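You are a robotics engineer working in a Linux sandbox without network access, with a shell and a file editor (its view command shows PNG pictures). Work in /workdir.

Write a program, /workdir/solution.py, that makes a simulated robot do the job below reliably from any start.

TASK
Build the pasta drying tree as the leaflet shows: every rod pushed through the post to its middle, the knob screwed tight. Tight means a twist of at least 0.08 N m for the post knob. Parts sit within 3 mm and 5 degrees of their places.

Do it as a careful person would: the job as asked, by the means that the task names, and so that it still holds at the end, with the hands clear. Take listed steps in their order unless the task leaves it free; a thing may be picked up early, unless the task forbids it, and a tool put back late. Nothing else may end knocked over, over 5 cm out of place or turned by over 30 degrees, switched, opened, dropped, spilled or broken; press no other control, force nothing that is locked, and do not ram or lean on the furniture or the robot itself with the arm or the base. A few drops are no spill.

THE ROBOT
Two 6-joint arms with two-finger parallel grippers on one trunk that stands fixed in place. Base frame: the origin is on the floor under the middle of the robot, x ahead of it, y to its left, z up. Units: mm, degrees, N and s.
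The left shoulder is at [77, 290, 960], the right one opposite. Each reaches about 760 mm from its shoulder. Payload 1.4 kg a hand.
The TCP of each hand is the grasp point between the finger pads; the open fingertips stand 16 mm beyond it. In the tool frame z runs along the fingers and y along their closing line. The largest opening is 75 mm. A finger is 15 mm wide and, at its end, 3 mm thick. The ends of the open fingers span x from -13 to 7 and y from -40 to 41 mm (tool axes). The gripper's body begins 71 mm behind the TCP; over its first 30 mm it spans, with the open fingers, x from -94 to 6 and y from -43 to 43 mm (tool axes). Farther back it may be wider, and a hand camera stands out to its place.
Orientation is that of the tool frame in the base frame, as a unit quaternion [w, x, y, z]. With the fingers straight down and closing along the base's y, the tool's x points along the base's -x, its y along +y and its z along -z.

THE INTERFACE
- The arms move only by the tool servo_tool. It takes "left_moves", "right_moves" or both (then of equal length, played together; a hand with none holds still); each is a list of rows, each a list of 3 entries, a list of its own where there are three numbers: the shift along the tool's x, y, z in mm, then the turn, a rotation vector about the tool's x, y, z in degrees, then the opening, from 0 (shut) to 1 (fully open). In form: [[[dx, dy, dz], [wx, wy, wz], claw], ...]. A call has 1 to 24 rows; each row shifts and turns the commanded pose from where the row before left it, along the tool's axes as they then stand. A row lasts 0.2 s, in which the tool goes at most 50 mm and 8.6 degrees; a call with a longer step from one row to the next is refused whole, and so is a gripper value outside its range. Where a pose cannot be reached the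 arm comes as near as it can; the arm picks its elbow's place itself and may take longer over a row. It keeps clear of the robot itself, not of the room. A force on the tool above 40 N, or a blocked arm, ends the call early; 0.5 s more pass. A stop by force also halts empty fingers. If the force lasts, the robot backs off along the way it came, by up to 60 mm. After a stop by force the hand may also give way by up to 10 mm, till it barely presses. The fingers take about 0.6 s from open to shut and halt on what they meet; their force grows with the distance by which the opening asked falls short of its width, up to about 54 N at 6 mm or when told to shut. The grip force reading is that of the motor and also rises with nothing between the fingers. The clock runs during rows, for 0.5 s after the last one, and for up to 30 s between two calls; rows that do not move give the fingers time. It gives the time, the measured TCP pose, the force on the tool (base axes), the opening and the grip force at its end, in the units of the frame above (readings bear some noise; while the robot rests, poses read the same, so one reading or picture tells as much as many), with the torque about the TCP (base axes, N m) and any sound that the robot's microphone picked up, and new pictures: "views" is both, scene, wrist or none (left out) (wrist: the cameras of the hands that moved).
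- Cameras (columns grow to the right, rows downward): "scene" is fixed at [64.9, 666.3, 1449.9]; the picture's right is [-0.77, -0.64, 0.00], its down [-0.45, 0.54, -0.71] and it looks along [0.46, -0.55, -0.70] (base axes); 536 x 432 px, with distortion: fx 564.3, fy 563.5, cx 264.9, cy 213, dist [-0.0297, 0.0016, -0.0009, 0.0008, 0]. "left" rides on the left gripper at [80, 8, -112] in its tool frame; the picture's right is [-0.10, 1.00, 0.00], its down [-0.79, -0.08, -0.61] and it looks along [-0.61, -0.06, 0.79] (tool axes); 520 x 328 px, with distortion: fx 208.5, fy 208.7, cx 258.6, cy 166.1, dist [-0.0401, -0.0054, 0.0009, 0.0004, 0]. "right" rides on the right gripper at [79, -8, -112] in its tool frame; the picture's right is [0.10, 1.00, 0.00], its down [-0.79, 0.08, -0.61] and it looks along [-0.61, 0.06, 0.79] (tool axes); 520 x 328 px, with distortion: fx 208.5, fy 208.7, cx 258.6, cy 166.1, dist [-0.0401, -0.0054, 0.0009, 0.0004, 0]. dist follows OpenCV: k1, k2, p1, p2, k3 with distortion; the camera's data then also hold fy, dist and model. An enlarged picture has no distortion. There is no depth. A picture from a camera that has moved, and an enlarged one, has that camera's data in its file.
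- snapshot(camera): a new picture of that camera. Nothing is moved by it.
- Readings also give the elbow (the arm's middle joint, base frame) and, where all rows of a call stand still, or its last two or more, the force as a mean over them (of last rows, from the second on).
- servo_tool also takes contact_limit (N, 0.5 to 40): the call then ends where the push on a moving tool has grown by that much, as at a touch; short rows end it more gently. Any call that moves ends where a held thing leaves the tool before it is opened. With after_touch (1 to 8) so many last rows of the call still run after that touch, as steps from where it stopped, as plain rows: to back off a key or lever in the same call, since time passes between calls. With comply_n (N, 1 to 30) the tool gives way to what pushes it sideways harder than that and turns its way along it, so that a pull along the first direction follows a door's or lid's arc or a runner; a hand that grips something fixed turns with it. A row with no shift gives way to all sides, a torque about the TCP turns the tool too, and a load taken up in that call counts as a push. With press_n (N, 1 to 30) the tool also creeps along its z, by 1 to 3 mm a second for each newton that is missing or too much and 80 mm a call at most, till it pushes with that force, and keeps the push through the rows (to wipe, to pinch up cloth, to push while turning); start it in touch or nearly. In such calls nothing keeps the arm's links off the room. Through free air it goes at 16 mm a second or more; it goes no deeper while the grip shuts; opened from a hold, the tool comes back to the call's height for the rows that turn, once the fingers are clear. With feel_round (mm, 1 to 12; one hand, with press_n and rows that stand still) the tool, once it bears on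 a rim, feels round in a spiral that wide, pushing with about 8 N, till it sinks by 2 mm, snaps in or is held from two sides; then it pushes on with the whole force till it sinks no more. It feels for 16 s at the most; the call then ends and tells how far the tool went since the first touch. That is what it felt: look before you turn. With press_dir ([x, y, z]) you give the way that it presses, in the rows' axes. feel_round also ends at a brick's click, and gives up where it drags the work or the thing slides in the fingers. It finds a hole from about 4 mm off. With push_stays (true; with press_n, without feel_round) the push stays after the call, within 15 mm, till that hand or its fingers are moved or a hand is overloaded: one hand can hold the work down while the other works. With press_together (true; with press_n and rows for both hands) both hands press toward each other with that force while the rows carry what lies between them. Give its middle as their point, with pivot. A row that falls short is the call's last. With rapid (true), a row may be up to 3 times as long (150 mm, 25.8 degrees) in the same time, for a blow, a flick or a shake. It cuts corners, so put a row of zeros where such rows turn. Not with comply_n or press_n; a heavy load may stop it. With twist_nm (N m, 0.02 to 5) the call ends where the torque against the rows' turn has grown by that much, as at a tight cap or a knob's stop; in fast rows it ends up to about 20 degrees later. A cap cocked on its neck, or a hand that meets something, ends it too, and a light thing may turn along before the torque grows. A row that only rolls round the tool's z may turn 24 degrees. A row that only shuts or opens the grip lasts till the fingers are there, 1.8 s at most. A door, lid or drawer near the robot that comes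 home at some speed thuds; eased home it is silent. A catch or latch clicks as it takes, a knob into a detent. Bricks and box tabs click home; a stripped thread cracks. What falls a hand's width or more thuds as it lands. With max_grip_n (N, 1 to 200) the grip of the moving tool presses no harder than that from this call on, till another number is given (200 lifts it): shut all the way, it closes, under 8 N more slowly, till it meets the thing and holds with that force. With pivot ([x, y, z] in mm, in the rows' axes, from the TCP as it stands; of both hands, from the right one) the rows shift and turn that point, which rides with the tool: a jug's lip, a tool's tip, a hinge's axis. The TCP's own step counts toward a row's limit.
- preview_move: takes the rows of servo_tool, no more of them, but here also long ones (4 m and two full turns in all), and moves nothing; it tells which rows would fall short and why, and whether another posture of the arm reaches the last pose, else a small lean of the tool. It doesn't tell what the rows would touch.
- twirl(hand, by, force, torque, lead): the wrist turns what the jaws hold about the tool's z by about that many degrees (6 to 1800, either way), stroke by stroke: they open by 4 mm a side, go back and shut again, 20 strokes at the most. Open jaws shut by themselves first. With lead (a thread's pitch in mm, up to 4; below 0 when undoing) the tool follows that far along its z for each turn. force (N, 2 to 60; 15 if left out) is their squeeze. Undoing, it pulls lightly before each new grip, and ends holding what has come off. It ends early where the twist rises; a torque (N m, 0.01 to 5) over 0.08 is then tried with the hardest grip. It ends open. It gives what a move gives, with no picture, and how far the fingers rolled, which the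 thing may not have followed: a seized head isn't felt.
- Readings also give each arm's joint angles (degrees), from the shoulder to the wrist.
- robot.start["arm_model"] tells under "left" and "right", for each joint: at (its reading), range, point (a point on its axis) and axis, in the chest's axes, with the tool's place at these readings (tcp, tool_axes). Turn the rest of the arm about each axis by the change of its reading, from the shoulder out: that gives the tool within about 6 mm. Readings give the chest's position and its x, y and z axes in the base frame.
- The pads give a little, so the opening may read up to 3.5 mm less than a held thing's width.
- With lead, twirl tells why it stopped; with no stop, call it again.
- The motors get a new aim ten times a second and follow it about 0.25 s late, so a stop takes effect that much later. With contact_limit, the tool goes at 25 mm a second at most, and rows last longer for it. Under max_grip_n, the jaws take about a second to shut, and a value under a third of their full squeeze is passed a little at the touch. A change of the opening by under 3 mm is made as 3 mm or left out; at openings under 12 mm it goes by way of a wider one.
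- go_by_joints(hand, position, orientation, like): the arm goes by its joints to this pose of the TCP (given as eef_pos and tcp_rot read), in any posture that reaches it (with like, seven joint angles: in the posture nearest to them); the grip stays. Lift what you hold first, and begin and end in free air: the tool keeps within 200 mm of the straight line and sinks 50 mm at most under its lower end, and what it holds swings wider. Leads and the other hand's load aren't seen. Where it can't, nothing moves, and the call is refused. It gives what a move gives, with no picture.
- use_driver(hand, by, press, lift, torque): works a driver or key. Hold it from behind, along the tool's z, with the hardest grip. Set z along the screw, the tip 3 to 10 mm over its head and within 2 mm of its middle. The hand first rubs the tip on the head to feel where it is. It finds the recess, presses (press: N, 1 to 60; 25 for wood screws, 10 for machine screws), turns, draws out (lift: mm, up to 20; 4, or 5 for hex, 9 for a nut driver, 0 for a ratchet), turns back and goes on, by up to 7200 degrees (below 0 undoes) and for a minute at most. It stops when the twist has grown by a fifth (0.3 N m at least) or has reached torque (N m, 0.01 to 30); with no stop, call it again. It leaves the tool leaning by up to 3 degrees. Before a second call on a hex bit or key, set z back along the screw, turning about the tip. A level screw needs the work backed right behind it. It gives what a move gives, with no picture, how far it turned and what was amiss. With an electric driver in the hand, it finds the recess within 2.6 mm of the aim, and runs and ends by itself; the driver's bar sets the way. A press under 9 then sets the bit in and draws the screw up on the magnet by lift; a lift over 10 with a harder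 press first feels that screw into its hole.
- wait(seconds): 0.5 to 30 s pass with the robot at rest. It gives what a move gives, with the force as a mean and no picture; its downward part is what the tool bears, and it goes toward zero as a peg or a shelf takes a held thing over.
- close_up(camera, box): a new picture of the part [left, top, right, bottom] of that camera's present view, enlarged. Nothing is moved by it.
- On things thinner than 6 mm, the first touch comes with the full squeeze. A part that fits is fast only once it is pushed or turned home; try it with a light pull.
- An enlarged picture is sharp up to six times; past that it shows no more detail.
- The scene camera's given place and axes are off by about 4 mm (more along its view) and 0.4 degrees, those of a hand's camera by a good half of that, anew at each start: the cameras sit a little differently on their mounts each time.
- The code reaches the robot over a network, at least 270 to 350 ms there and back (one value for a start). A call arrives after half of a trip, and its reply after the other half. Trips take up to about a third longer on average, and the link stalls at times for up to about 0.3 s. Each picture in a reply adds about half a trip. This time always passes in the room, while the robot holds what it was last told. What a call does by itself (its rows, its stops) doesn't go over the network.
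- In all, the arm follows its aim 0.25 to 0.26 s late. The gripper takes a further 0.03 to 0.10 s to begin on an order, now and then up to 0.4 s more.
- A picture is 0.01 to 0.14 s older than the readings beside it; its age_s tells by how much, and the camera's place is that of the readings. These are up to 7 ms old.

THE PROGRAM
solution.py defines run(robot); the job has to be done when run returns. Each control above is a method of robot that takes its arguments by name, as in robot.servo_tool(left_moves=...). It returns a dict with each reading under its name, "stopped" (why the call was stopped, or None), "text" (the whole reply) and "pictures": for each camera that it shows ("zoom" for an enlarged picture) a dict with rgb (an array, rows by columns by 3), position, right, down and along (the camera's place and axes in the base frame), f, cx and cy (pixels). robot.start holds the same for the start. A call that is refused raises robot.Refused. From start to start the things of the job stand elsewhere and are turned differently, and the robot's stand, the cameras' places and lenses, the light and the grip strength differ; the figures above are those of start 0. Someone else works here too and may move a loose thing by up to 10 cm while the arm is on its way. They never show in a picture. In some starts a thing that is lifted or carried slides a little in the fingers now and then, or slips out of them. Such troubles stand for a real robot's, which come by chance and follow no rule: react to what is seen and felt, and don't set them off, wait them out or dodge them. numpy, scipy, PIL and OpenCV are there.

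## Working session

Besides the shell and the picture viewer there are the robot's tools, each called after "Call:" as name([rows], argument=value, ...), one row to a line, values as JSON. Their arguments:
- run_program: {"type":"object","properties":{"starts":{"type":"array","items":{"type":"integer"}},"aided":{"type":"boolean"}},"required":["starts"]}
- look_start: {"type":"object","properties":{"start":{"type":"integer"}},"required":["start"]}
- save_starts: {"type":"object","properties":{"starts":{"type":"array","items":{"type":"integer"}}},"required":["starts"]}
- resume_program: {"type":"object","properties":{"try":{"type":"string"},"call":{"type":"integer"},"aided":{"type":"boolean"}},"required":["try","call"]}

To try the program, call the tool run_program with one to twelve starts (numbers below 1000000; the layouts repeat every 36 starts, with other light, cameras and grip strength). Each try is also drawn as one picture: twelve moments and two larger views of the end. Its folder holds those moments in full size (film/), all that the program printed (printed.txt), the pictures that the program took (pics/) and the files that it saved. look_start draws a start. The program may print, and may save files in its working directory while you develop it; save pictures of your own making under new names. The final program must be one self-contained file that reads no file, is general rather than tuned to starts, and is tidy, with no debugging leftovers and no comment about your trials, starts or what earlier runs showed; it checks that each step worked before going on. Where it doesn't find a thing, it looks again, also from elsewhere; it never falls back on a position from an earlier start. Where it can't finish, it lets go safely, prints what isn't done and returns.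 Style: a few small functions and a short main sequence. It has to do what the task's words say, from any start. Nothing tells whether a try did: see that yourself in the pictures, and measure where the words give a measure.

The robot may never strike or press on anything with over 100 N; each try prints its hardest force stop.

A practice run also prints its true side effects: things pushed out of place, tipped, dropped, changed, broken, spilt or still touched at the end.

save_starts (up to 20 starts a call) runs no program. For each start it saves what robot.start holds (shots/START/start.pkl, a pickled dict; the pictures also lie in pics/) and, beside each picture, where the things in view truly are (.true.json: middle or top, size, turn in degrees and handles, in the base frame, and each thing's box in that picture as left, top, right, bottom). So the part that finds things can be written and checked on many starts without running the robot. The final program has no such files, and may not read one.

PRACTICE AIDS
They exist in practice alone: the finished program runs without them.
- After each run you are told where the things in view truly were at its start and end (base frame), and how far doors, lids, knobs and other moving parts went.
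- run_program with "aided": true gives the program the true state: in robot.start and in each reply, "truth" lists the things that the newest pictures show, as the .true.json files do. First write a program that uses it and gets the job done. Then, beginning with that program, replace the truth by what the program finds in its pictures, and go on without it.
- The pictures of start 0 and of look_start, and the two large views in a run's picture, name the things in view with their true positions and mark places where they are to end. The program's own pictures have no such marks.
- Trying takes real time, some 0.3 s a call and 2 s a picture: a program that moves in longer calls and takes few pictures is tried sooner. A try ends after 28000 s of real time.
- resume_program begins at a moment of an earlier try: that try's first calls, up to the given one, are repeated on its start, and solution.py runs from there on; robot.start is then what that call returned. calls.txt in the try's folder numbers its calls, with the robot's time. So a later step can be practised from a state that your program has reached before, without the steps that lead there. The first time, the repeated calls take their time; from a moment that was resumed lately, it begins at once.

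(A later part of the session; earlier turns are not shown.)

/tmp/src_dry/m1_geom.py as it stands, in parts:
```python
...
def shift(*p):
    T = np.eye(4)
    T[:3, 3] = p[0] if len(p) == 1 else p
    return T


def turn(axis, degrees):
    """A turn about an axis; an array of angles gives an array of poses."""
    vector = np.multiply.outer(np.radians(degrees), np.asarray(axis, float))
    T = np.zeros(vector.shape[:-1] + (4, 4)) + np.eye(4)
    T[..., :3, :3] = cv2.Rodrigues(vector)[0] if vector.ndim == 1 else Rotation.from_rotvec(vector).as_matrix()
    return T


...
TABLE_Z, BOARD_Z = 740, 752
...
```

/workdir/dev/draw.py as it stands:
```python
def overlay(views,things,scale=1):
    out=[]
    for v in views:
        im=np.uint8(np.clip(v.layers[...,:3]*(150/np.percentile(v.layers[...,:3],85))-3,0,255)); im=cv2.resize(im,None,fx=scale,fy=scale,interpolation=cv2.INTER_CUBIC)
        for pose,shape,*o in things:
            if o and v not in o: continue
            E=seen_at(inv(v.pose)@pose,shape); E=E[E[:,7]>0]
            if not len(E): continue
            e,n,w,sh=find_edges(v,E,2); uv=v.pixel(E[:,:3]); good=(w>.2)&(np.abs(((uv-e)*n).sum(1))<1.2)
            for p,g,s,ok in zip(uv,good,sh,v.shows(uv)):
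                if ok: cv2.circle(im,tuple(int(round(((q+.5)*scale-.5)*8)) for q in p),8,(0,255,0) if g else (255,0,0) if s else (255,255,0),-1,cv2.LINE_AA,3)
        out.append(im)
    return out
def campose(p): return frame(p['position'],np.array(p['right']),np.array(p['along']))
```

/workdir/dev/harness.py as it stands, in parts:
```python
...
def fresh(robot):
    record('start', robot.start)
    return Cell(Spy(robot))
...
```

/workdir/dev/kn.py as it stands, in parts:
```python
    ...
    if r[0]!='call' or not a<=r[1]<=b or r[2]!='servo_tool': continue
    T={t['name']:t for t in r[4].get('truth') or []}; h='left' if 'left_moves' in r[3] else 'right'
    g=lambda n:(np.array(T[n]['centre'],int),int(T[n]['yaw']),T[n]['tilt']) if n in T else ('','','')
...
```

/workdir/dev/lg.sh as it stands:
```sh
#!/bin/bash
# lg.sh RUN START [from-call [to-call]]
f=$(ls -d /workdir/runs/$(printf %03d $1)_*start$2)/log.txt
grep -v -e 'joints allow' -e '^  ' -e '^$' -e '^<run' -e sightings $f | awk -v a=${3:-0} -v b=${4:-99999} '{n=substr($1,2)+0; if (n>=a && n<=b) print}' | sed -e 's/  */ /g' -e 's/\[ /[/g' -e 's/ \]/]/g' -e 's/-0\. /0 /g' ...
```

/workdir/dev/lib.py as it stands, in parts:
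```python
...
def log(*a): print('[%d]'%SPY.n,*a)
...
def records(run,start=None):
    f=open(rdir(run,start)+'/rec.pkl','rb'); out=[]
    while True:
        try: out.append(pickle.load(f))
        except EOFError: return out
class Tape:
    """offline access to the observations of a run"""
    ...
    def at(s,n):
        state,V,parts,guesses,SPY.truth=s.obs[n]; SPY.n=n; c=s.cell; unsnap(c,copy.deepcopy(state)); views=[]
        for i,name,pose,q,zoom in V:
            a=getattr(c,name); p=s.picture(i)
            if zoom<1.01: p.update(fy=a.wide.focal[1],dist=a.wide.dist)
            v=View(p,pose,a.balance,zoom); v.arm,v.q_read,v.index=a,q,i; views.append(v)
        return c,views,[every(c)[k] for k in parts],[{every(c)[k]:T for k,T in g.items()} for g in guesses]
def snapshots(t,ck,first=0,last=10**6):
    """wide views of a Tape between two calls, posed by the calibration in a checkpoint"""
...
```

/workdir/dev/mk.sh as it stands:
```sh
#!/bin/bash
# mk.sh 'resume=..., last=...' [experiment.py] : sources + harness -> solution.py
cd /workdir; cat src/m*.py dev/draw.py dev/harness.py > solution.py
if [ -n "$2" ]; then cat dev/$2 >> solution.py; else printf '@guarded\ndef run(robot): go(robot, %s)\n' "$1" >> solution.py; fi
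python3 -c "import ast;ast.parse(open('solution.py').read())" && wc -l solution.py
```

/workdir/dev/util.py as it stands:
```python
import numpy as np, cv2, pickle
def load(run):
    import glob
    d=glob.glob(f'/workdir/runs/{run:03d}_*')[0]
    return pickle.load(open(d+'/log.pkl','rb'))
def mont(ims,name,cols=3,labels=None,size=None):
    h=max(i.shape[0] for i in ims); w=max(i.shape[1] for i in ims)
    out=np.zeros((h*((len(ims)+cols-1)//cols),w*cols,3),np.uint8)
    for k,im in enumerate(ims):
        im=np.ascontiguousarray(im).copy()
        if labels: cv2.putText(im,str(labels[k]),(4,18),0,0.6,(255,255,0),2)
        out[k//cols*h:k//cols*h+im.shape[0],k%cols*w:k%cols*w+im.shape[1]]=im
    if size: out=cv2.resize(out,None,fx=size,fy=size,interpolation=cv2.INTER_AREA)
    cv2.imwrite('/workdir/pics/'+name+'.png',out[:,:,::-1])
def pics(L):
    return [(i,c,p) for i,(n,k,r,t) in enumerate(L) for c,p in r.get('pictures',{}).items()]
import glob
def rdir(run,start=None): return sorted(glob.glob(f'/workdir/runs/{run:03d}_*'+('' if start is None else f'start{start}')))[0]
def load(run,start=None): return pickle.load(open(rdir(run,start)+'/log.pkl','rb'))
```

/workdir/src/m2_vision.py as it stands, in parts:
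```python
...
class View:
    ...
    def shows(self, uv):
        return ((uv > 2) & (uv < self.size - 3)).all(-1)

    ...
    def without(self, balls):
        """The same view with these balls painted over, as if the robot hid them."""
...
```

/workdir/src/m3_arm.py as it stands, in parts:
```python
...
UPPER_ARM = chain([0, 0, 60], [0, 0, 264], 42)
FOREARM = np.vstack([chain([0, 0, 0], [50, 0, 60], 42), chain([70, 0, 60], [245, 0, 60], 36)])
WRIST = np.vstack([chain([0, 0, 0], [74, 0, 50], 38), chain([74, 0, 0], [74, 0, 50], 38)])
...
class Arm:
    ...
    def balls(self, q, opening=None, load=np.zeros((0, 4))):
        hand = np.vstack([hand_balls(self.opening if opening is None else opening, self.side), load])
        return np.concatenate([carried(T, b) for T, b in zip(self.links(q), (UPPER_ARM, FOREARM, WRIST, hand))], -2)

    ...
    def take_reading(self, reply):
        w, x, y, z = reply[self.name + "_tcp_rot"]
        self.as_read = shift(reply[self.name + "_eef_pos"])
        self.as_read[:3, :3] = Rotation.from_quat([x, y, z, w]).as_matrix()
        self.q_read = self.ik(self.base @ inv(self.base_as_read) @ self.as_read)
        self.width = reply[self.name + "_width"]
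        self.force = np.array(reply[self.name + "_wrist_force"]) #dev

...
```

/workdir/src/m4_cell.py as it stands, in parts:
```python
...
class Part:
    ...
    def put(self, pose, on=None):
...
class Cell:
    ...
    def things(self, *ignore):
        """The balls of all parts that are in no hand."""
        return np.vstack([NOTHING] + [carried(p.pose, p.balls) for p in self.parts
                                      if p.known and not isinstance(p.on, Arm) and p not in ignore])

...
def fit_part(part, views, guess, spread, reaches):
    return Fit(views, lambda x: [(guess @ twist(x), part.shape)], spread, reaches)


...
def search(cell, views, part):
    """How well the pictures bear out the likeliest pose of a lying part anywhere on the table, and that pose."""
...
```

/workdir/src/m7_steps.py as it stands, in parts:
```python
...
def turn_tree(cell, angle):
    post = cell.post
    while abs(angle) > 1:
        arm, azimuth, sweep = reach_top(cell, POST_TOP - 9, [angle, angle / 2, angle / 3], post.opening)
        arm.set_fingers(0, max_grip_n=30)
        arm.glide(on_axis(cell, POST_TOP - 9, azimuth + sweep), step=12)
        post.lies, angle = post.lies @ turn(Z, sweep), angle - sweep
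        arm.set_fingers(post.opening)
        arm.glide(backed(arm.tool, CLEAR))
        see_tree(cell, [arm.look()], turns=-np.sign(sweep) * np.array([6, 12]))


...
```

View /workdir/pics/a.png

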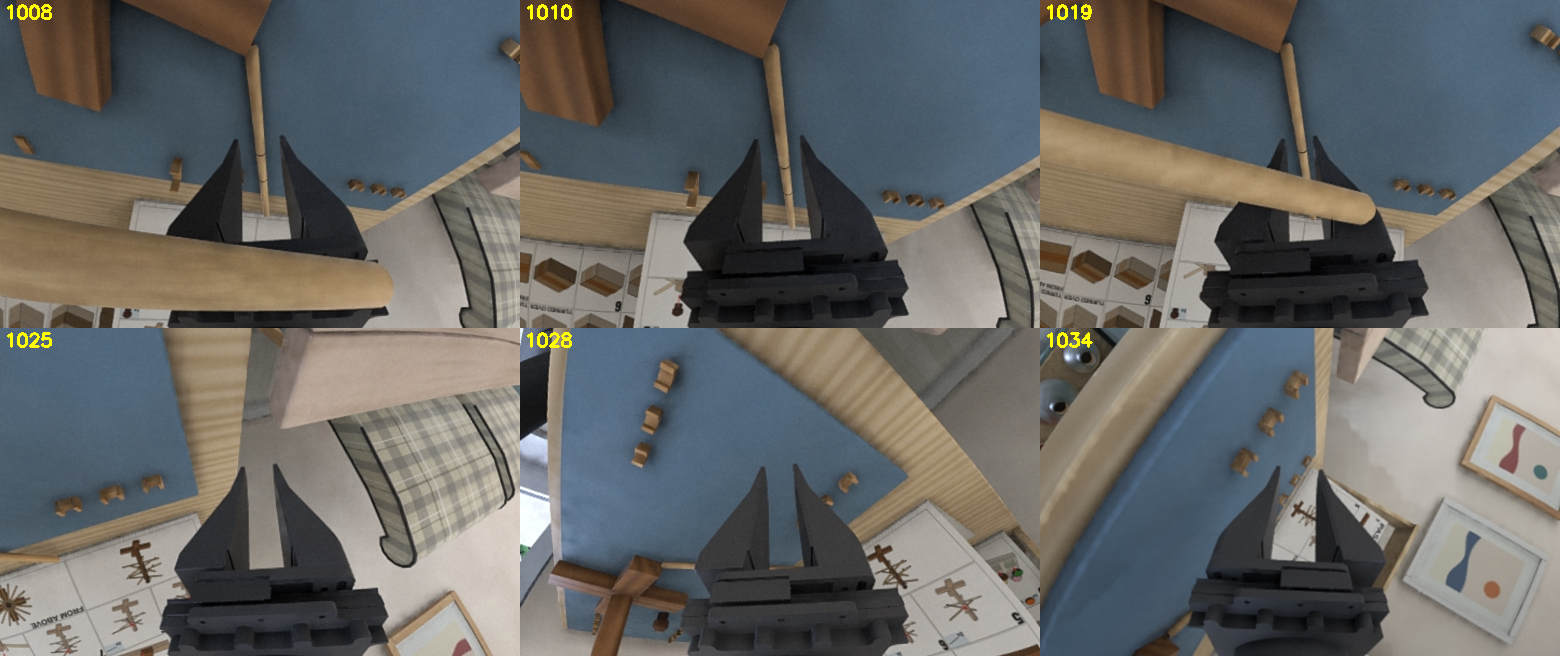

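```bash
cd /workdir; cat > /tmp/t.py <<'EOF'
exec(open('/workdir/dev/lib.py').read())
import re
names=['up']*len(UPPER_ARM)+['fore']*len(FOREARM)+['wri']*len(WRIST)+['hand']*200
for run,s in ((35,7),(38,5),(39,11),(39,3),(39,9),(39,1),(39,7),(39,16),(39,19),(39,10)):
    t=Tape(run,s); c,*_=t.at(sorted(t.obs)[3]); last=None; mins=[]
    for k in sorted(t.calls):
        name,args,r=t.calls[k]
        if 'right_eef_pos' not in r: continue
        for a in c.arms: a.take_reading(r); a.base=a.base_as_read; a.opening=a.width
        L,R=[a.balls(a.q_read) for a in c.arms]; D=cdist(L[:,:3],R[:,:3])-L[:,3:]-R[:,3]; i,j=np.unravel_index(D.argmin(),D.shape)
        m=re.search(r'(\w+) hand out of reach.*?\(row (\d+): (.*?);(.*?)\)',r['text'])
        if m and 'would meet' in m.group(3):
            if last is None or k>last+3:
                a=getattr(c,m.group(1)); B=a.balls(a.q_read)
                print(run,s,k,m.group(1)[0],m.group(2),'/',len(args[m.group(1)+'_moves']),m.group(3)[19:],m.group(4)[9:],'gap %d'%D.min(),names[i],names[j],np.int_(L[i]),np.int_(R[j]),np.int_(a.q_read),np.int_(a.as_read[:3,3]))
            last=k
        else: mins.append((int(D.min()),names[i],names[j]))
    print('    free',sorted(mins)[:1],[x for x in sorted(mins) if x[1:]!=('hand','hand')][:3])
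EOF
python3 /tmp/t.py 2>&1 | cut -c1-220
```

```text
35 7 173 r 9 / 10 the other arm  4.0 mm and 0.0 degrees gap 27 wri hand [ 294   31 1012   38] [333 -32 986  14] [ 29  16 136 -32  42 -26] [365  -4 886]
35 7 196 r 8 / 10 the other arm  3.0 mm and 0.0 degrees gap 26 wri hand [ 293   31 1011   38] [332 -33 989  14] [ 29  15 137 -33  42 -27] [367  -3 890]
    free [(13, 'hand', 'hand')] [(21, 'wri', 'hand'), (22, 'wri', 'hand'), (22, 'wri', 'hand')]
38 5 271 l 14 / 15 the other arm  11.0 mm and 0.0 degrees gap 8 hand up [ 254 -177 1016   24] [ 270 -235 1058   42] [ 70  28 102  -3 113 -52] [ 328 -160  930]
38 5 275 l 1 / 2 the other arm  11.0 mm and 1.0 degrees gap 8 hand up [ 254 -177 1016   24] [ 270 -235 1059   42] [ 70  28 102  -3 113 -52] [ 327 -160  930]
    free [(6, 'hand', 'hand')] [(7, 'hand', 'up'), (32, 'up', 'wri'), (32, 'up', 'wri')]
39 11 486 r 1 / 14 the other arm  9.0 mm and 2.0 degrees gap 38 fore wri [ 264  264 1190   42] [ 275  172 1116   38] [ 65  38  69  35 107 -46] [358 159 948]
    free [(19, 'hand', 'hand')] [(38, 'fore', 'wri'), (38, 'fore', 'wri'), (40, 'fore', 'wri')]
39 3 1035 r 10 / 24 the other arm  4.0 mm and 3.0 degrees gap 20 hand wri [ 257  291 1007    7] [284 251 962  38] [ 67  71  52  -2 106  40] [341 335 803]
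39 3 1041 r 11 / 24 the other arm  8.0 mm and 6.0 degrees gap 22 hand wri [ 257  290 1007    7] [276 264 947  38] [ 69  81  40 -16 105 -72] [400 353 846]
    free [(0, 'hand', 'hand')] [(20, 'hand', 'wri'), (34, 'hand', 'wri'), (34, 'hand', 'wri')]
39 9 116 l 5 / 10 the other arm  10.0 mm and 1.0 degrees gap 24 wri hand [431 -46 981  38] [ 463 -114  968   14] [ 42  48  75  53 122  84] [434  20 814]
39 9 123 l 5 / 10 the other arm  13.0 mm and 2.0 degrees gap 24 wri hand [429 -47 981  38] [ 464 -114  968   14] [ 43  47  75  54 122  84] [431  22 815]
    free [(20, 'hand', 'hand')] [(27, 'wri', 'hand'), (27, 'wri', 'hand'), (27, 'wri', 'hand')]
    free [(16, 'hand', 'hand')] [(37, 'wri', 'hand'), (38, 'wri', 'hand'), (40, 'wri', 'hand')]
    free [(10, 'hand', 'hand')] [(159, 'wri', 'hand'), (159, 'wri', 'hand'), (184, 'hand', 'wri')]
39 16 992 r 3 / 6 the robot's body  5.0 mm and 0.0 degrees gap 418 up hand [  61  300 1017   42] [ 187 -156  927   22] [ 20  39 128  41  57  39] [ 178 -135  781]
    free [(11, 'hand', 'hand')] [(64, 'hand', 'wri'), (64, 'hand', 'wri'), (73, 'hand', 'wri')]
39 19 941 r 1 / 2 the robot's body  4.0 mm and 0.0 degrees gap 383 hand hand [ 249  281 1005    7] [ 206 -120  925   22] [ 21  37 133  28  48  62] [197 -98 780]
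    free [(17, 'hand', 'hand')] [(30, 'wri', 'hand'), (31, 'wri', 'hand'), (31, 'wri', 'hand')]
    free [(21, 'hand', 'hand')] [(42, 'wri', 'hand'), (45, 'hand', 'wri'), (45, 'hand', 'wri')]
```

```bash
cd /workdir; cat > /tmp/t.py <<'EOF'
exec(open('/workdir/dev/lib.py').read())
t=Tape(39,3)
c,views=snapshots(t,7,437,480)
c2,*_=t.at(435); rod=c2.left.holds; rod.put(None)
pose=shift(621,209,757)@turn(Z,22)@rod.resting
known=c.things(rod); print(len(views))
out=[];things=[]
for v in views:
    w=v.without(known[known[:,2]<BOARD_Z+50])
    f=fit_part(rod,[w],pose,[2,2,2,.5,.5,.5],(3,2)); print(v.arm.name,np.int_(v.pose[:3,3]),f.count,f.shows.sum())
    out.append(overlay([w],[(f.poses[0],rod.shape)],1)[0])
mont(out[:12],'a',4,[str(k) for k in range(12)],.75)
EOF
python3 /tmp/t.py 2>&1 | cut -c1-250; bash dev/lg.sh 39 3 560 700 | grep -e search -e TROUB -e choose | cut -c1-170 | head -8
```

```text
10
left [ 384  251 1006] 23 122
right [ 140 -272 1163] 69 144
left [533   4 990] 55 64
left [648 183 968] 0 0
right [553 -26 873] 0 0
right [ 690 -169  886] 27 154
left [230 302 934] 25 160
left [554 324 900] 7 10
left [671 427 874] 16 49
left [ 213  142 1064] 29 29
[585] search rod [618.2 212.4 760.2 -18.6 86.3 19.3] 0.6 False true [619 206 757] y22 t0 err [-1 6 1]
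[585] choose [(4, 0), (25, 0), (-1, -6), (19, -6), (1, 6), (19, 6), (-8, -12), (18, -12), (-2, -12), (-2, -12), (-3, 12), (18, 12), (-3, -18), (16, -18), (3, -18), (3, -1
[686] choose [(-15, 0), (9, 0), (16, 0), (16, 0), (-14, -6), (10, -6), (2, -6), (2, -6), (2, 6), (13, 6), (13, 6), (-13, -12), (9, -12), (-3, -12), (-3, -12), (1, 12), (1
```

View /workdir/pics/a.png

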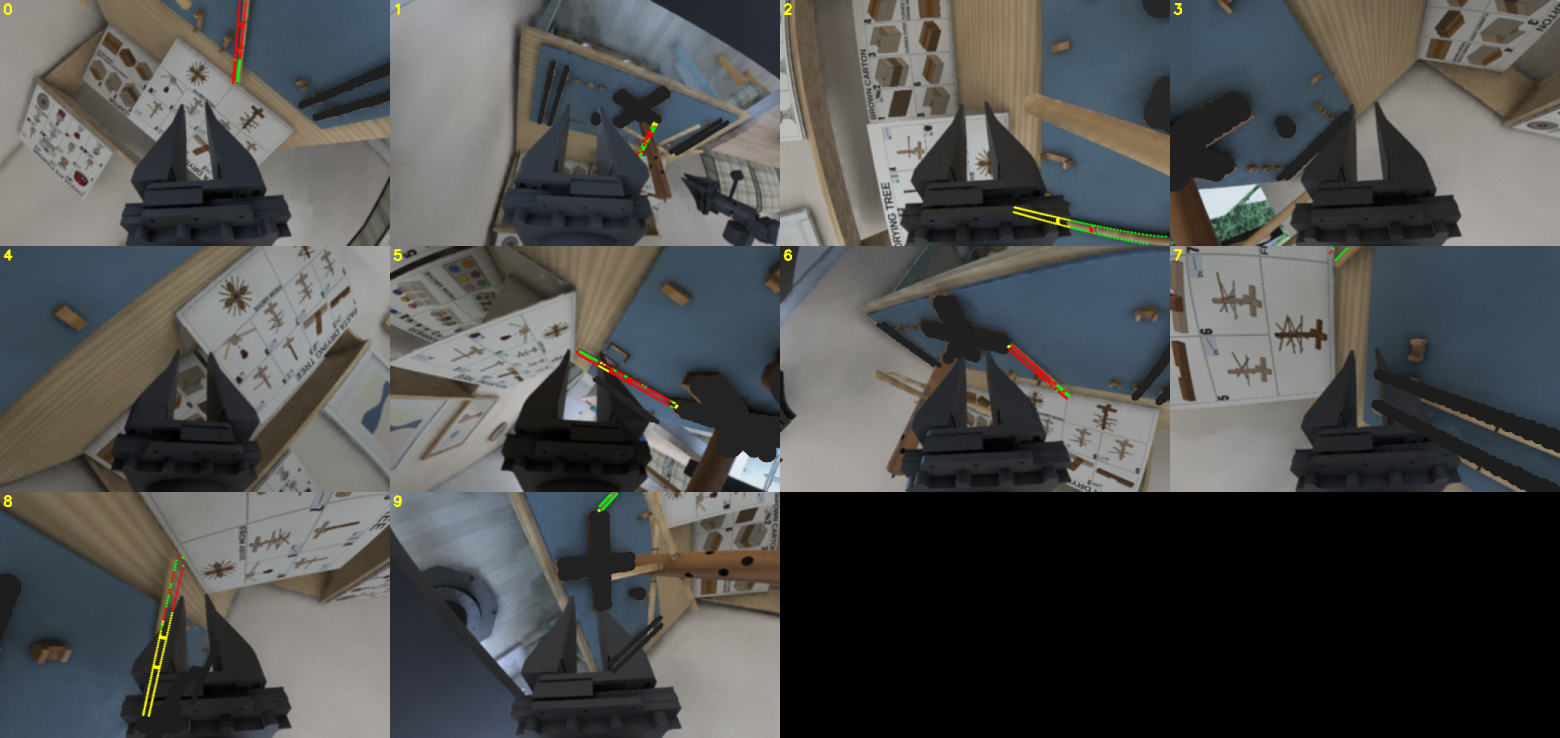

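```bash
cd /workdir; cat > /tmp/t.py <<'EOF'
exec(open('/workdir/dev/lib.py').read())
import re
for f in sorted(glob.glob('/workdir/runs/0[23]*/log.txt')):
    if 'left the tool' not in open(f).read(): continue
    d=f.split('/')[-2]; run,s=int(d[:3]),int(d.split('start')[1])
    try: C={r[1]:r[2:] for r in records(run,s) if r[0]=='call'}
    except Exception as e: continue
    for k in sorted(C):
        name,args,r=C[k]
        if 'left the tool' in (r.get('stopped') or ''):
            h='left' if 'left_moves' in args else 'right'
            G=[j for j in C if j<k and 'max_grip_n' in C[j][1]]
            if not G: continue
            g=C[max(G)][2]; L=[l for l in open(f) if l.startswith('[') and int(l[1:l.index(']')])>k and ' search ' in l and 'fails' not in l][:1]
            print(d,k,r['stopped'][11:17],'/',len(args[h+'_moves']),'w',g[h+'_width'],'pick',np.int_(g[h+'_eef_pos']),'moved',np.int_(np.subtract(r[h+'_eef_pos'],g[h+'_eef_pos'])),'dt %.1f'%(r['t']-g['t']),L and re.sub(' +',' ',L[0][:130].strip()))
EOF
python3 /tmp/t.py 2>&1 | cut -c1-260; ls runs/039_start3/film | head -20
```

```text
034_start3 637 row 12 / 12 w 8.8 pick [ 576  -65 1006] moved [-94  75  11] dt 14.6 [975] search rod [ 520.3 -278.4 762.5 -0.3 90.4 0.3] 0.65 False true [ 516 -282 765] y0 t0 err [ 4. 4. -7.]
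034_start3 970 row 8  / 8 w 9.0 pick [ 441 -281  770] moved [ 0  0 50] dt 2.7 [975] search rod [ 520.3 -278.4 762.5 -0.3 90.4 0.3] 0.65 False true [ 516 -282 765] y0 t0 err [ 4. 4. -7.]
035_start1 1260 row 21 / 21 w 32.9 pick [ 296    1 1101] moved [7 3 8] dt 6.0 []
Traceback (most recent call last):
  File "/tmp/t.py", line 15, in <module>
    print(d,k,r['stopped'][11:17],'/',len(args[h+'_moves']),'w',g[h+'_width'],'pick',np.int_(g[h+'_eef_pos']),'moved',np.int_(np.subtract(r[h+'_eef_pos'],g[h+'_eef_pos'])),'dt %.1f'%(r['t']-g['t']),L and re.sub(' +',' ',L[0][:130].strip()))
                                          ~~~~^^^^^^^^^^^^
KeyError: 'right_moves'
00_0s.png
01_54s.png
02_112s.png
03_283s.png
04_449s.png
05_688s.png
06_982s.png
07_1215s.png
08_1496s.png
09_2039s.png
10_2514s.png
11_2973s.png
```

```bash
cd /workdir; sed -i "s/len(args\[h+'_moves'\])/len(args.get(h+'_moves',[]))/; s/h='left' if 'left_moves' in args else 'right'/h='left' if 'left' in r['stopped'][:32].replace('left the','') else 'right'/" /tmp/t.py; python3 /tmp/t.py 2>&1 | cut -c1-260 | tail -n +4
```

```text
035_start1 1261 ght ha / 0 w 32.9 pick [ 296    1 1101] moved [8 2 8] dt 6.9 []
035_start12 85 row 5  / 8 w 43.5 pick [397 -28 780] moved [ 1 -2 38] dt 2.3 [90] search lower foot [364.2 8.1 763.3 -0.5 -0.6 -36.6] 0.65 False true [363 10 764] y-37 t0 err [ 1. -2. 0.]
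035_start12 402 row 8  / 18 w 9.0 pick [ 299 -246  770] moved [ 57  74 168] dt 5.4 [419] search rod [ 190.9 -208.1 742.5 68.8 69.3 -69.1] 0.54 False true [ 377 -287 765] y-1 t0 err [-186. 79. -19.]
035_start15 435 row 4  / 4 w 43.4 pick [510  99 772] moved [  3 -11  50] dt 4.4 [440] search cross foot [484.7 113.5 761.4 -1.6 -0.4 -35.9] 0.86 False true [482 114 764] y144 t0 err [ 3. -0. 0.]
035_start16 1409 row 21 / 21 w 32.3 pick [ 308   10 1099] moved [3 4 8] dt 5.7 [2006] search pair of feet [295.6 -72.7 759.8 -1. 1.5 -88.3] 0.54 False true [292 -75 764] y91 t0 err [4. 2. 0.]
035_start16 1992 row 9  / 9 w 33.0 pick [ 293  -62 1099] moved [-3  1  6] dt 2.5 [2006] search pair of feet [295.6 -72.7 759.8 -1. 1.5 -88.3] 0.54 False true [292 -75 764] y91 t0 err [4. 2. 0.]
035_start19 1404 row 9  / 11 w 32.7 pick [ 318   -2 1093] moved [1 4 0] dt 2.5 [2361] search pair of feet [226.5 -23.6 762.7 0.2 0.2 21.2] 0.51 False true [225 -26 764] y-159 t0 err [1. 2. 0.]
035_start7 1547 row 10 / 11 w 32.4 pick [ 354  -43 1095] moved [-2  3  2] dt 3.4 [2483] search pair of feet [ 316. -143.9 763.2 -0. 0.2 26.4] 0.6 False true [ 315 -144 764] y-64 t0 err [1. 0. 0.]
035_start7 2473 row 11 / 11 w 32.2 pick [ 318 -133 1094] moved [0 4 5] dt 3.6 [2483] search pair of feet [ 316. -143.9 763.2 -0. 0.2 26.4] 0.6 False true [ 315 -144 764] y-64 t0 err [1. 0. 0.]
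038_start11 1159 row 3  / 3 w 32.5 pick [ 491 -211  773] moved [ 6 40 15] dt 39.6 [1176] search knob [ 471. -161.9 763. 35.2 75.7 -39.9] 0.57 True true [ 484 -173 768] y-164 t77 err [-1. -3. -2.]
038_start8 848 row 8  / 8 w 8.9 pick [ 404 -335  767] moved [ 0 -1 51] dt 2.1 [852] search rod [ 478.8 -338.7 758.5 0.6 90. -0.6] 0.72 False true [ 480 -338 765] y0 t0 err [-1. -1. -7.]
039_start15 133 row 5  / 16 w 43.4 pick [516 118 771] moved [ -2 -55  95] dt 5.2 [153] search cross foot [482.9 107.5 763.5 0.7 0. -23.4] 0.7 False true [479 105 764] y157 t0 err [4. 2. 0.]
039_start3 436 row 11 / 22 w 9.0 pick [438 347 767] moved [  80 -103  202] dt 5.9 [585] search rod [618.2 212.4 760.2 -18.6 86.3 19.3] 0.6 False true [619 206 757] y22 t0 err [-1. 6. 1.]
039_start3 1281 row 7  / 24 w 8.8 pick [547 181 766] moved [-34  -7 143] dt 324.3 [1326] search rod [566.6 255. 749.1 -38.2 84.7 37.7] 0.71 True true [557 250 757] y49 t179 err [10. 5. -8.]
039_start5 849 row 8  / 8 w 8.9 pick [ 350 -325  773] moved [ 0 -1 52] dt 2.6 [876] search rod [ 427.9 -325.7 766.4 0.1 89.6 -0.1] 0.61 True true [ 430 -324 765] y0 t0 err [-2. -2. 1.]
```

View /workdir/runs/039_start3/film/07_1215s.png

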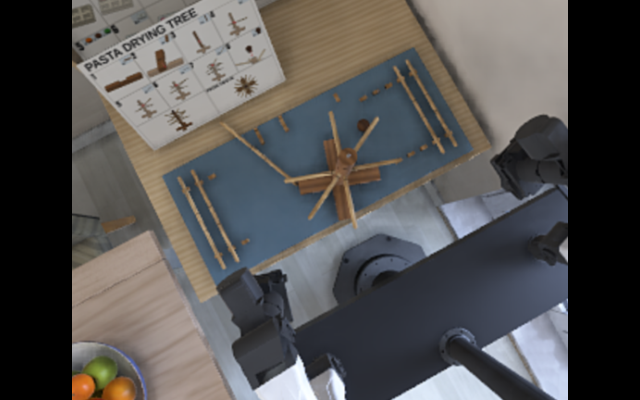

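```bash
cd /workdir; cat > /tmp/t.py <<'EOF'
import sys,json,cv2,numpy as np; sys.path.insert(0,'/workdir/dev')
from util import mont
S=[0,1,2,3,4,5,7,9,12,15,16,19]
for s in range(20):
    j=json.load(open(f'/workdir/shots/{s}/pics/000_scene.json')); print(s,np.int_(j['position']),np.round(j['along'],2),int(j['f']),end=' | ' if s%2==0 else '\n')
mont([cv2.imread(f'/workdir/shots/{s}/pics/000_scene.png')[:,:,::-1] for s in S],'a',4,[str(s) for s in S],.72)
EOF
python3 /tmp/t.py
```

```text
0 [  64  666 1449] [ 0.46 -0.55 -0.7 ] 564 | 1 [-255  695 1808] [ 0.45 -0.49 -0.74] 564
2 [ 291  647 1578] [ 0.21 -0.59 -0.78] 421 | 3 [ 341  172 1822] [ 0.1  -0.05 -0.99] 425
4 [ 381  712 1463] [ 0.15 -0.72 -0.68] 432 | 5 [-352  953 2056] [ 0.45 -0.54 -0.71] 564
6 [   9  285 2090] [ 0.25 -0.16 -0.96] 564 | 7 [-210  835 2154] [ 0.34 -0.5  -0.8 ] 564
8 [ 234  628 1499] [ 0.26 -0.65 -0.71] 434 | 9 [-347  697 1612] [ 0.58 -0.52 -0.63] 564
10 [  39  724 1427] [ 0.32 -0.67 -0.67] 498 | 11 [ 190  645 1491] [ 0.3  -0.58 -0.76] 562
12 [ 101 1022 1602] [ 0.28 -0.73 -0.62] 564 | 13 [ 233  679 1499] [ 0.28 -0.59 -0.75] 564
14 [  77  753 1435] [ 0.33 -0.68 -0.65] 485 | 15 [ 199  692 1529] [ 0.34 -0.61 -0.71] 445
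16 [-105  580 1877] [ 0.33 -0.52 -0.79] 564 | 17 [ 212  616 1467] [ 0.26 -0.61 -0.75] 535
18 [ 218  211 1781] [ 0.18 -0.19 -0.96] 411 | 19 [ 289  772 1389] [ 0.02 -0.79 -0.61] 503
```

View /workdir/pics/a.png

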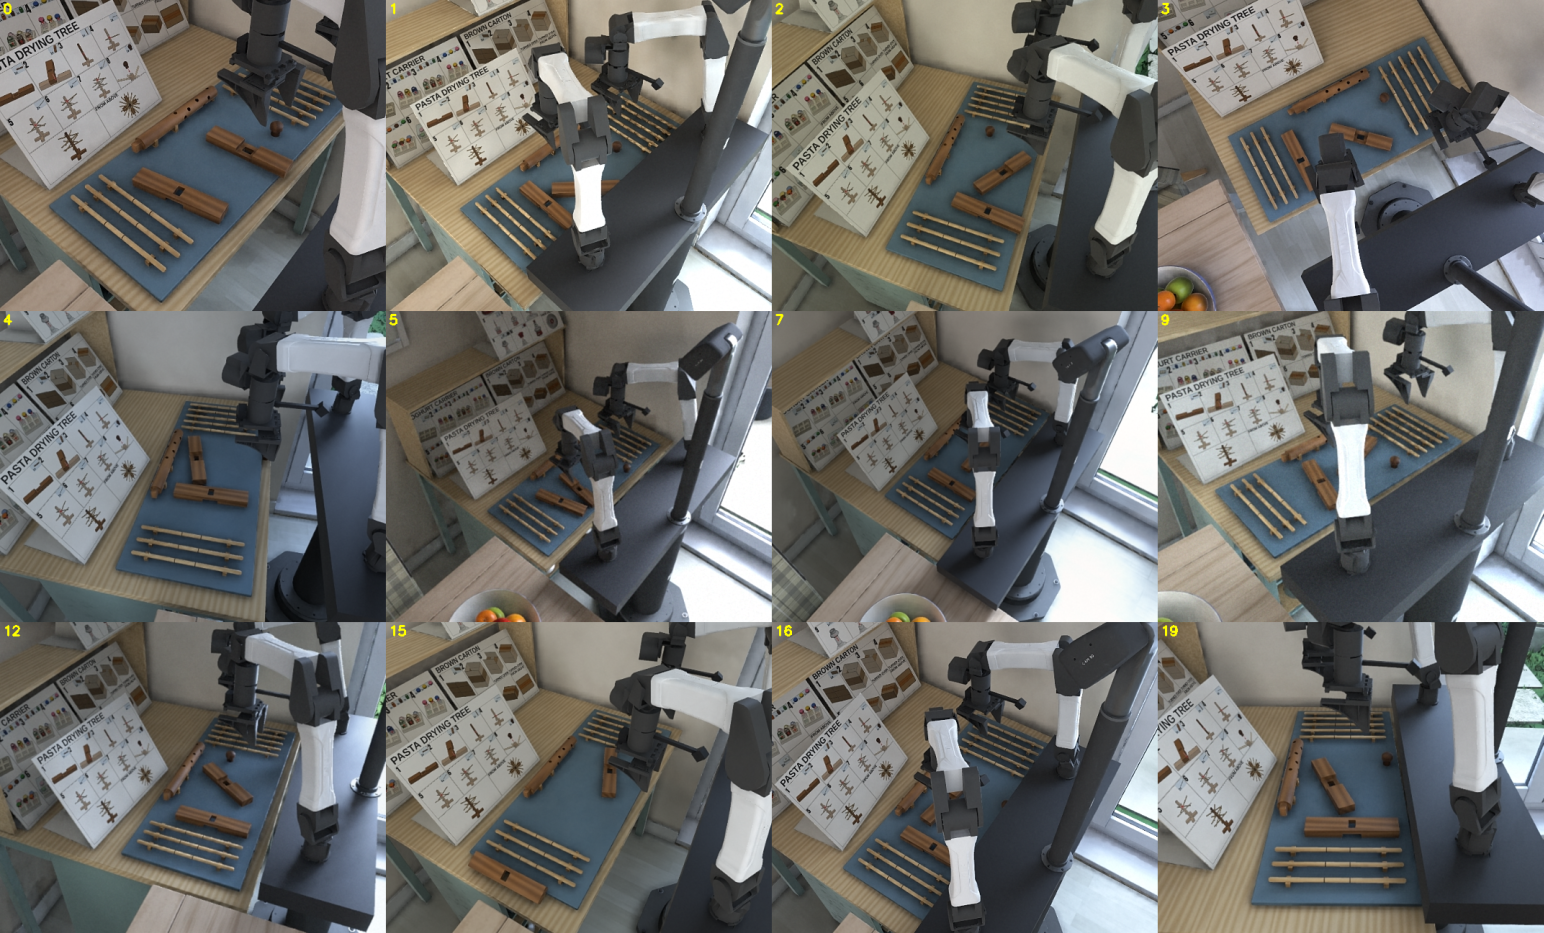

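```bash
cd /workdir; cat > dev/p1.py <<'EOF'
@guarded
def run(robot):
    cell = fresh(robot); r = cell.robot
    for rows in ([[[0,0,10],[0,0,0],1]]*3, [[[0,-45,0],[0,0,0],1]]*8, [[[-45,0,0],[0,0,0],1]]*20, [[[45,0,0],[0,0,0],1]]*10):
        x = r.preview_move(left_moves=rows); print({k:v for k,v in x.items() if k!='pictures'})
    z = r.close_up(camera='scene', box=[100,100,300,261]); print({k:(v if k!='rgb' else v.shape) for k,v in z['pictures']['zoom'].items()})
    print({k:(v if k!='rgb' else v.shape) for k,v in robot.start['pictures']['scene'].items()})
EOF
bash dev/mk.sh '' p1.py
```

```text
2351 solution.py
```

Call:
run_program(starts=[0], aided=true)

```text
start 0: the program ran to its end; ended at 2 s after 5 calls; force stops 0; side effects: none; picture: runs/040_start0/film.png
truly, at the start (base frame, mm): lower foot middle [411.0, 28.0, 764.0], turned 4.0 degrees; cross foot middle [450.0, 241.0, 764.0], turned 10.0 degrees; drilled post middle [622.0, 46.0, 774.0], turned -138.0 degrees; drying rod middle [488.0, 398.0, 765.0], turned -1.0 degrees; drying rod middle [487.0, 358.0, 765.0], turned -1.0 degrees; drying rod middle [487.0, 318.0, 765.0], turned -1.0 degrees; drying rod middle [482.0, -152.0, 765.0], turned -1.0 degrees; drying rod middle [481.0, -192.0, 765.0], turned -1.0 degrees; drying rod middle [481.0, -232.0, 765.0], turned -1.0 degrees; drying rod middle [480.0, -272.0, 765.0], turned -1.0 degrees; drying rod middle [480.0, -312.0, 765.0], turned -1.0 degrees; post knob middle [397.0, -80.0, 771.0], turned 164.0 degrees; dowel board middle [484.0, 43.0, 757.0], turned -91.0 degrees
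truly, at the end (base frame, mm): lower foot middle [411.0, 28.0, 764.0], turned 4.0 degrees; cross foot middle [450.0, 241.0, 764.0], turned 10.0 degrees; drilled post middle [622.0, 46.0, 774.0], turned -138.0 degrees; drying rod middle [488.0, 398.0, 765.0], turned -1.0 degrees; drying rod middle [487.0, 358.0, 765.0], turned -1.0 degrees; drying rod middle [487.0, 318.0, 765.0], turned -1.0 degrees; drying rod middle [482.0, -152.0, 765.0], turned -1.0 degrees; drying rod middle [481.0, -192.0, 765.0], turned -1.0 degrees; drying rod middle [481.0, -232.0, 765.0], turned -1.0 degrees; drying rod middle [480.0, -272.0, 765.0], turned -1.0 degrees; drying rod middle [480.0, -312.0, 765.0], turned -1.0 degrees; post knob middle [397.0, -80.0, 771.0], turned 164.0 degrees; dowel board middle [484.0, 43.0, 757.0], turned -91.0 degrees
re reaches the last pose from here; it does with the tool turned by [0.0, 30.0, 0.0] degrees about the base axes)', 'truth': [{'name': 'lower foot', 'centre': [411.0, 28.0, 764.0], 'size': [220.0, 44.0, 24.0], 'yaw': 4.0, 'tilt': 0, 'foot_top_z': [752.0, 776.0]}, {'name': 'cross foot', 'centre': [450.0, 241.0, 764.0], 'size': [220.0, 44.0, 24.0], 'yaw': 10.0, 'tilt': 0, 'foot_top_z': [752.0, 776.0]}, {'name': 'drilled post', 'centre': [622.0, 46.0, 774.0], 'size': [36.0, 36.0, 324.0], 'yaw': -138.0, 'tilt': 90, 'foot_top_z': [756.0, 792.0]}, {'name': 'drying rod', 'centre': [488.0, 398.0, 765.0], 'size': [280.0, 10.0, 10.0], 'yaw': -1.0, 'tilt': 0, 'foot_top_z': [760.0, 770.0]}, {'name': 'drying rod', 'centre': [487.0, 358.0, 765.0], 'size': [280.0, 10.0, 10.0], 'yaw': -1.0, 'tilt': 0, 'foot_top_z': [760.0, 770.0]}, {'name': 'drying rod', 'centre': [487.0, 318.0, 765.0], 'size': [280.0, 10.0, 10.0], 'yaw': -1.0, 'tilt': 0, 'foot_top_z': [760.0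, 770.0]}, {'name': 'drying rod', 'centre': [482.0, -152.0, 765.0], 'size': [280.0, 10.0, 10.0], 'yaw': -1.0, 'tilt': 0, 'foot_top_z': [760.0, 770.0]}, {'name': 'drying rod', 'centre': [481.0, -192.0, 765.0], 'size': [280.0, 10.0, 10.0], 'yaw': -1.0, 'tilt': 0, 'foot_top_z': [760.0, 770.0]}, {'name': 'drying rod', 'centre': [481.0, -232.0, 765.0], 'size': [280.0, 10.0, 10.0], 'yaw': -1.0, 'tilt': 0, 'foot_top_z': [760.0, 770.0]}, {'name': 'drying rod', 'centre': [480.0, -272.0, 765.0], 'size': [280.0, 10.0, 10.0], 'yaw': -1.0, 'tilt': 0, 'foot_top_z': [760.0, 770.0]}, {'name': 'drying rod', 'centre': [480.0, -312.0, 765.0], 'size': [280.0, 10.0, 10.0], 'yaw': -1.0, 'tilt': 0, 'foot_top_z': [760.0, 770.0]}, {'name': 'post knob', 'centre': [397.0, -80.0, 771.0], 'size': [34.0, 34.0, 38.0], 'yaw': 164.0, 'tilt': 0, 'foot_top_z': [752.0, 790.0]}, {'name': 'dowel board', 'centre': [484.0, 43.0, 757.0], 'size': [800.0, 340.0, 34.0], 'yaw': -91.0, 'tilt': 0, 'foot_top_z': [740.0, 774.0]}]}
{'position': array([  64.9,  666.3, 1449.9]), 'right': array([-0.8, -0.6,  0. ]), 'down': array([-0.4,  0.5, -0.7]), 'along': array([ 0.5, -0.5, -0.7]), 'f': 1506.7, 'cx': 442.1, 'cy': 303.9, 'age_s': 0.032, 'rgb': (434, 536, 3), 'index': 0}
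{'position': array([  64.9,  666.3, 1449.9]), 'right': array([-0.8, -0.6,  0. ]), 'down': array([-0.4,  0.5, -0.7]), 'along': array([ 0.5, -0.5, -0.7]), 'f': 564.3, 'cx': 264.9, 'cy': 213.0, 'fy': 563.5, 'dist': array([-0.,  0., -0.,  0.,  0.]), 'model': 'radial', 'age_s': 0.033, 'rgb': (432, 536, 3)}
```

```bash
cd /workdir; wc -l src/*; ls dev old | head -80; cut -c1-600 runs/040_start0/printed.txt | head -40
```

```text
   297 src/m1_geom.py
   235 src/m2_vision.py
   239 src/m3_arm.py
   397 src/m4_cell.py
   165 src/m5_see.py
   295 src/m6_hands.py
   587 src/m7_steps.py
  2215 total
dev:
base0.py
bench.py
c1.py
cal.py
cal5.pkl
draw.py
dry.py
e1.py
e10.py
e11.py
e12.py
e13.py
e14.py
e15.py
e16.py
e17.py
e18.py
e19.py
e2.py
e20.py
e3.py
e4.py
e5.py
e6.py
e7.py
e8.py
e9.py
ed.py
f1.py
f2.py
f3.py
g1.py
g2.py
g3.py
g4.py
g5.py
h1.py
h2.py
h3.py
h4.py
h5.py
h6.py
h7.py
h8.py
h9.py
harness.py
jumps.py
kin.py
kn.py
lg.sh
lib.py
meas.py
mk.sh
offs.py
offs2.py
p1.py
plot.py
rod1.py
see.py
srch.py
t1.py
t10.py
t11.py
t12.py
t13.py
t14.py
t15.py
t16.py
t17.py
t18.py
t19.py
t2.py
t20.py
t21.py
t22.py
t23.py
t24.py
t25.py
t26.py
{'stopped': None, 'text': 'every row is in reach', 'every row is in reach': '', 'truth': [{'name': 'lower foot', 'centre': [411.0, 28.0, 764.0], 'size': [220.0, 44.0, 24.0], 'yaw': 4.0, 'tilt': 0, 'foot_top_z': [752.0, 776.0]}, {'name': 'cross foot', 'centre': [450.0, 241.0, 764.0], 'size': [220.0, 44.0, 24.0], 'yaw': 10.0, 'tilt': 0, 'foot_top_z': [752.0, 776.0]}, {'name': 'drilled post', 'centre': [622.0, 46.0, 774.0], 'size': [36.0, 36.0, 324.0], 'yaw': -138.0, 'tilt': 90, 'foot_top_z': [756.0, 792.0]}, {'name': 'drying rod', 'centre': [488.0, 398.0, 765.0], 'size': [280.0, 10.0, 10.0], 'ya
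{'stopped': None, 'text': 'left hand would fall short: row 3, 4, 5, 6, 7, 8 (row 3: joint 4 at its end (1 is at the shoulder); short by 47.0 mm and 0.0 degrees; no clear posture reaches the last pose from here)', 'left hand would fall short': 'row 3, 4, 5, 6, 7, 8 (row 3: joint 4 at its end (1 is at the shoulder); short by 47.0 mm and 0.0 degrees; no clear posture reaches the last pose from here)', 'truth': [{'name': 'lower foot', 'centre': [411.0, 28.0, 764.0], 'size': [220.0, 44.0, 24.0], 'yaw': 4.0, 'tilt': 0, 'foot_top_z': [752.0, 776.0]}, {'name': 'cross foot', 'centre': [450.0, 241.0, 76
{'stopped': None, 'text': 'left hand would fall short: row 2, 3, 4, 5, 6, 7, 8, 9, 10, 11, 12, 13, 14, 15, 16, 17, 18, 19, 20 (row 2: joint 4 at its end (1 is at the shoulder); short by 31.0 mm and 0.0 degrees; no clear posture reaches the last pose from here)', 'left hand would fall short': 'row 2, 3, 4, 5, 6, 7, 8, 9, 10, 11, 12, 13, 14, 15, 16, 17, 18, 19, 20 (row 2: joint 4 at its end (1 is at the shoulder); short by 31.0 mm and 0.0 degrees; no clear posture reaches the last pose from here)', 'truth': [{'name': 'lower foot', 'centre': [411.0, 28.0, 764.0], 'size': [220.0, 44.0, 24.0], 'yaw
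{'stopped': None, 'text': 'left hand would fall short: row 9, 10 (row 9: joint 6 at its end (1 is at the shoulder); short by 22.0 mm and 0.0 degrees; no clear posture reaches the last pose from here; it does with the tool turned by [0.0, 30.0, 0.0] degrees about the base axes)', 'left hand would fall short': 'row 9, 10 (row 9: joint 6 at its end (1 is at the shoulder); short by 22.0 mm and 0.0 degrees; no clear posture reaches the last pose from here; it does with the tool turned by [0.0, 30.0, 0.0] degrees about the base axes)', 'truth': [{'name': 'lower foot', 'centre': [411.0, 28.0, 764.0],
{'position': array([  64.9,  666.3, 1449.9]), 'right': array([-0.8, -0.6,  0. ]), 'down': array([-0.4,  0.5, -0.7]), 'along': array([ 0.5, -0.5, -0.7]), 'f': 1506.7, 'cx': 442.1, 'cy': 303.9, 'age_s': 0.032, 'rgb': (434, 536, 3), 'index': 0}
{'position': array([  64.9,  666.3, 1449.9]), 'right': array([-0.8, -0.6,  0. ]), 'down': array([-0.4,  0.5, -0.7]), 'along': array([ 0.5, -0.5, -0.7]), 'f': 564.3, 'cx': 264.9, 'cy': 213.0, 'fy': 563.5, 'dist': array([-0.,  0., -0.,  0.,  0.]), 'model': 'radial', 'age_s': 0.033, 'rgb': (432, 536, 3)}
```

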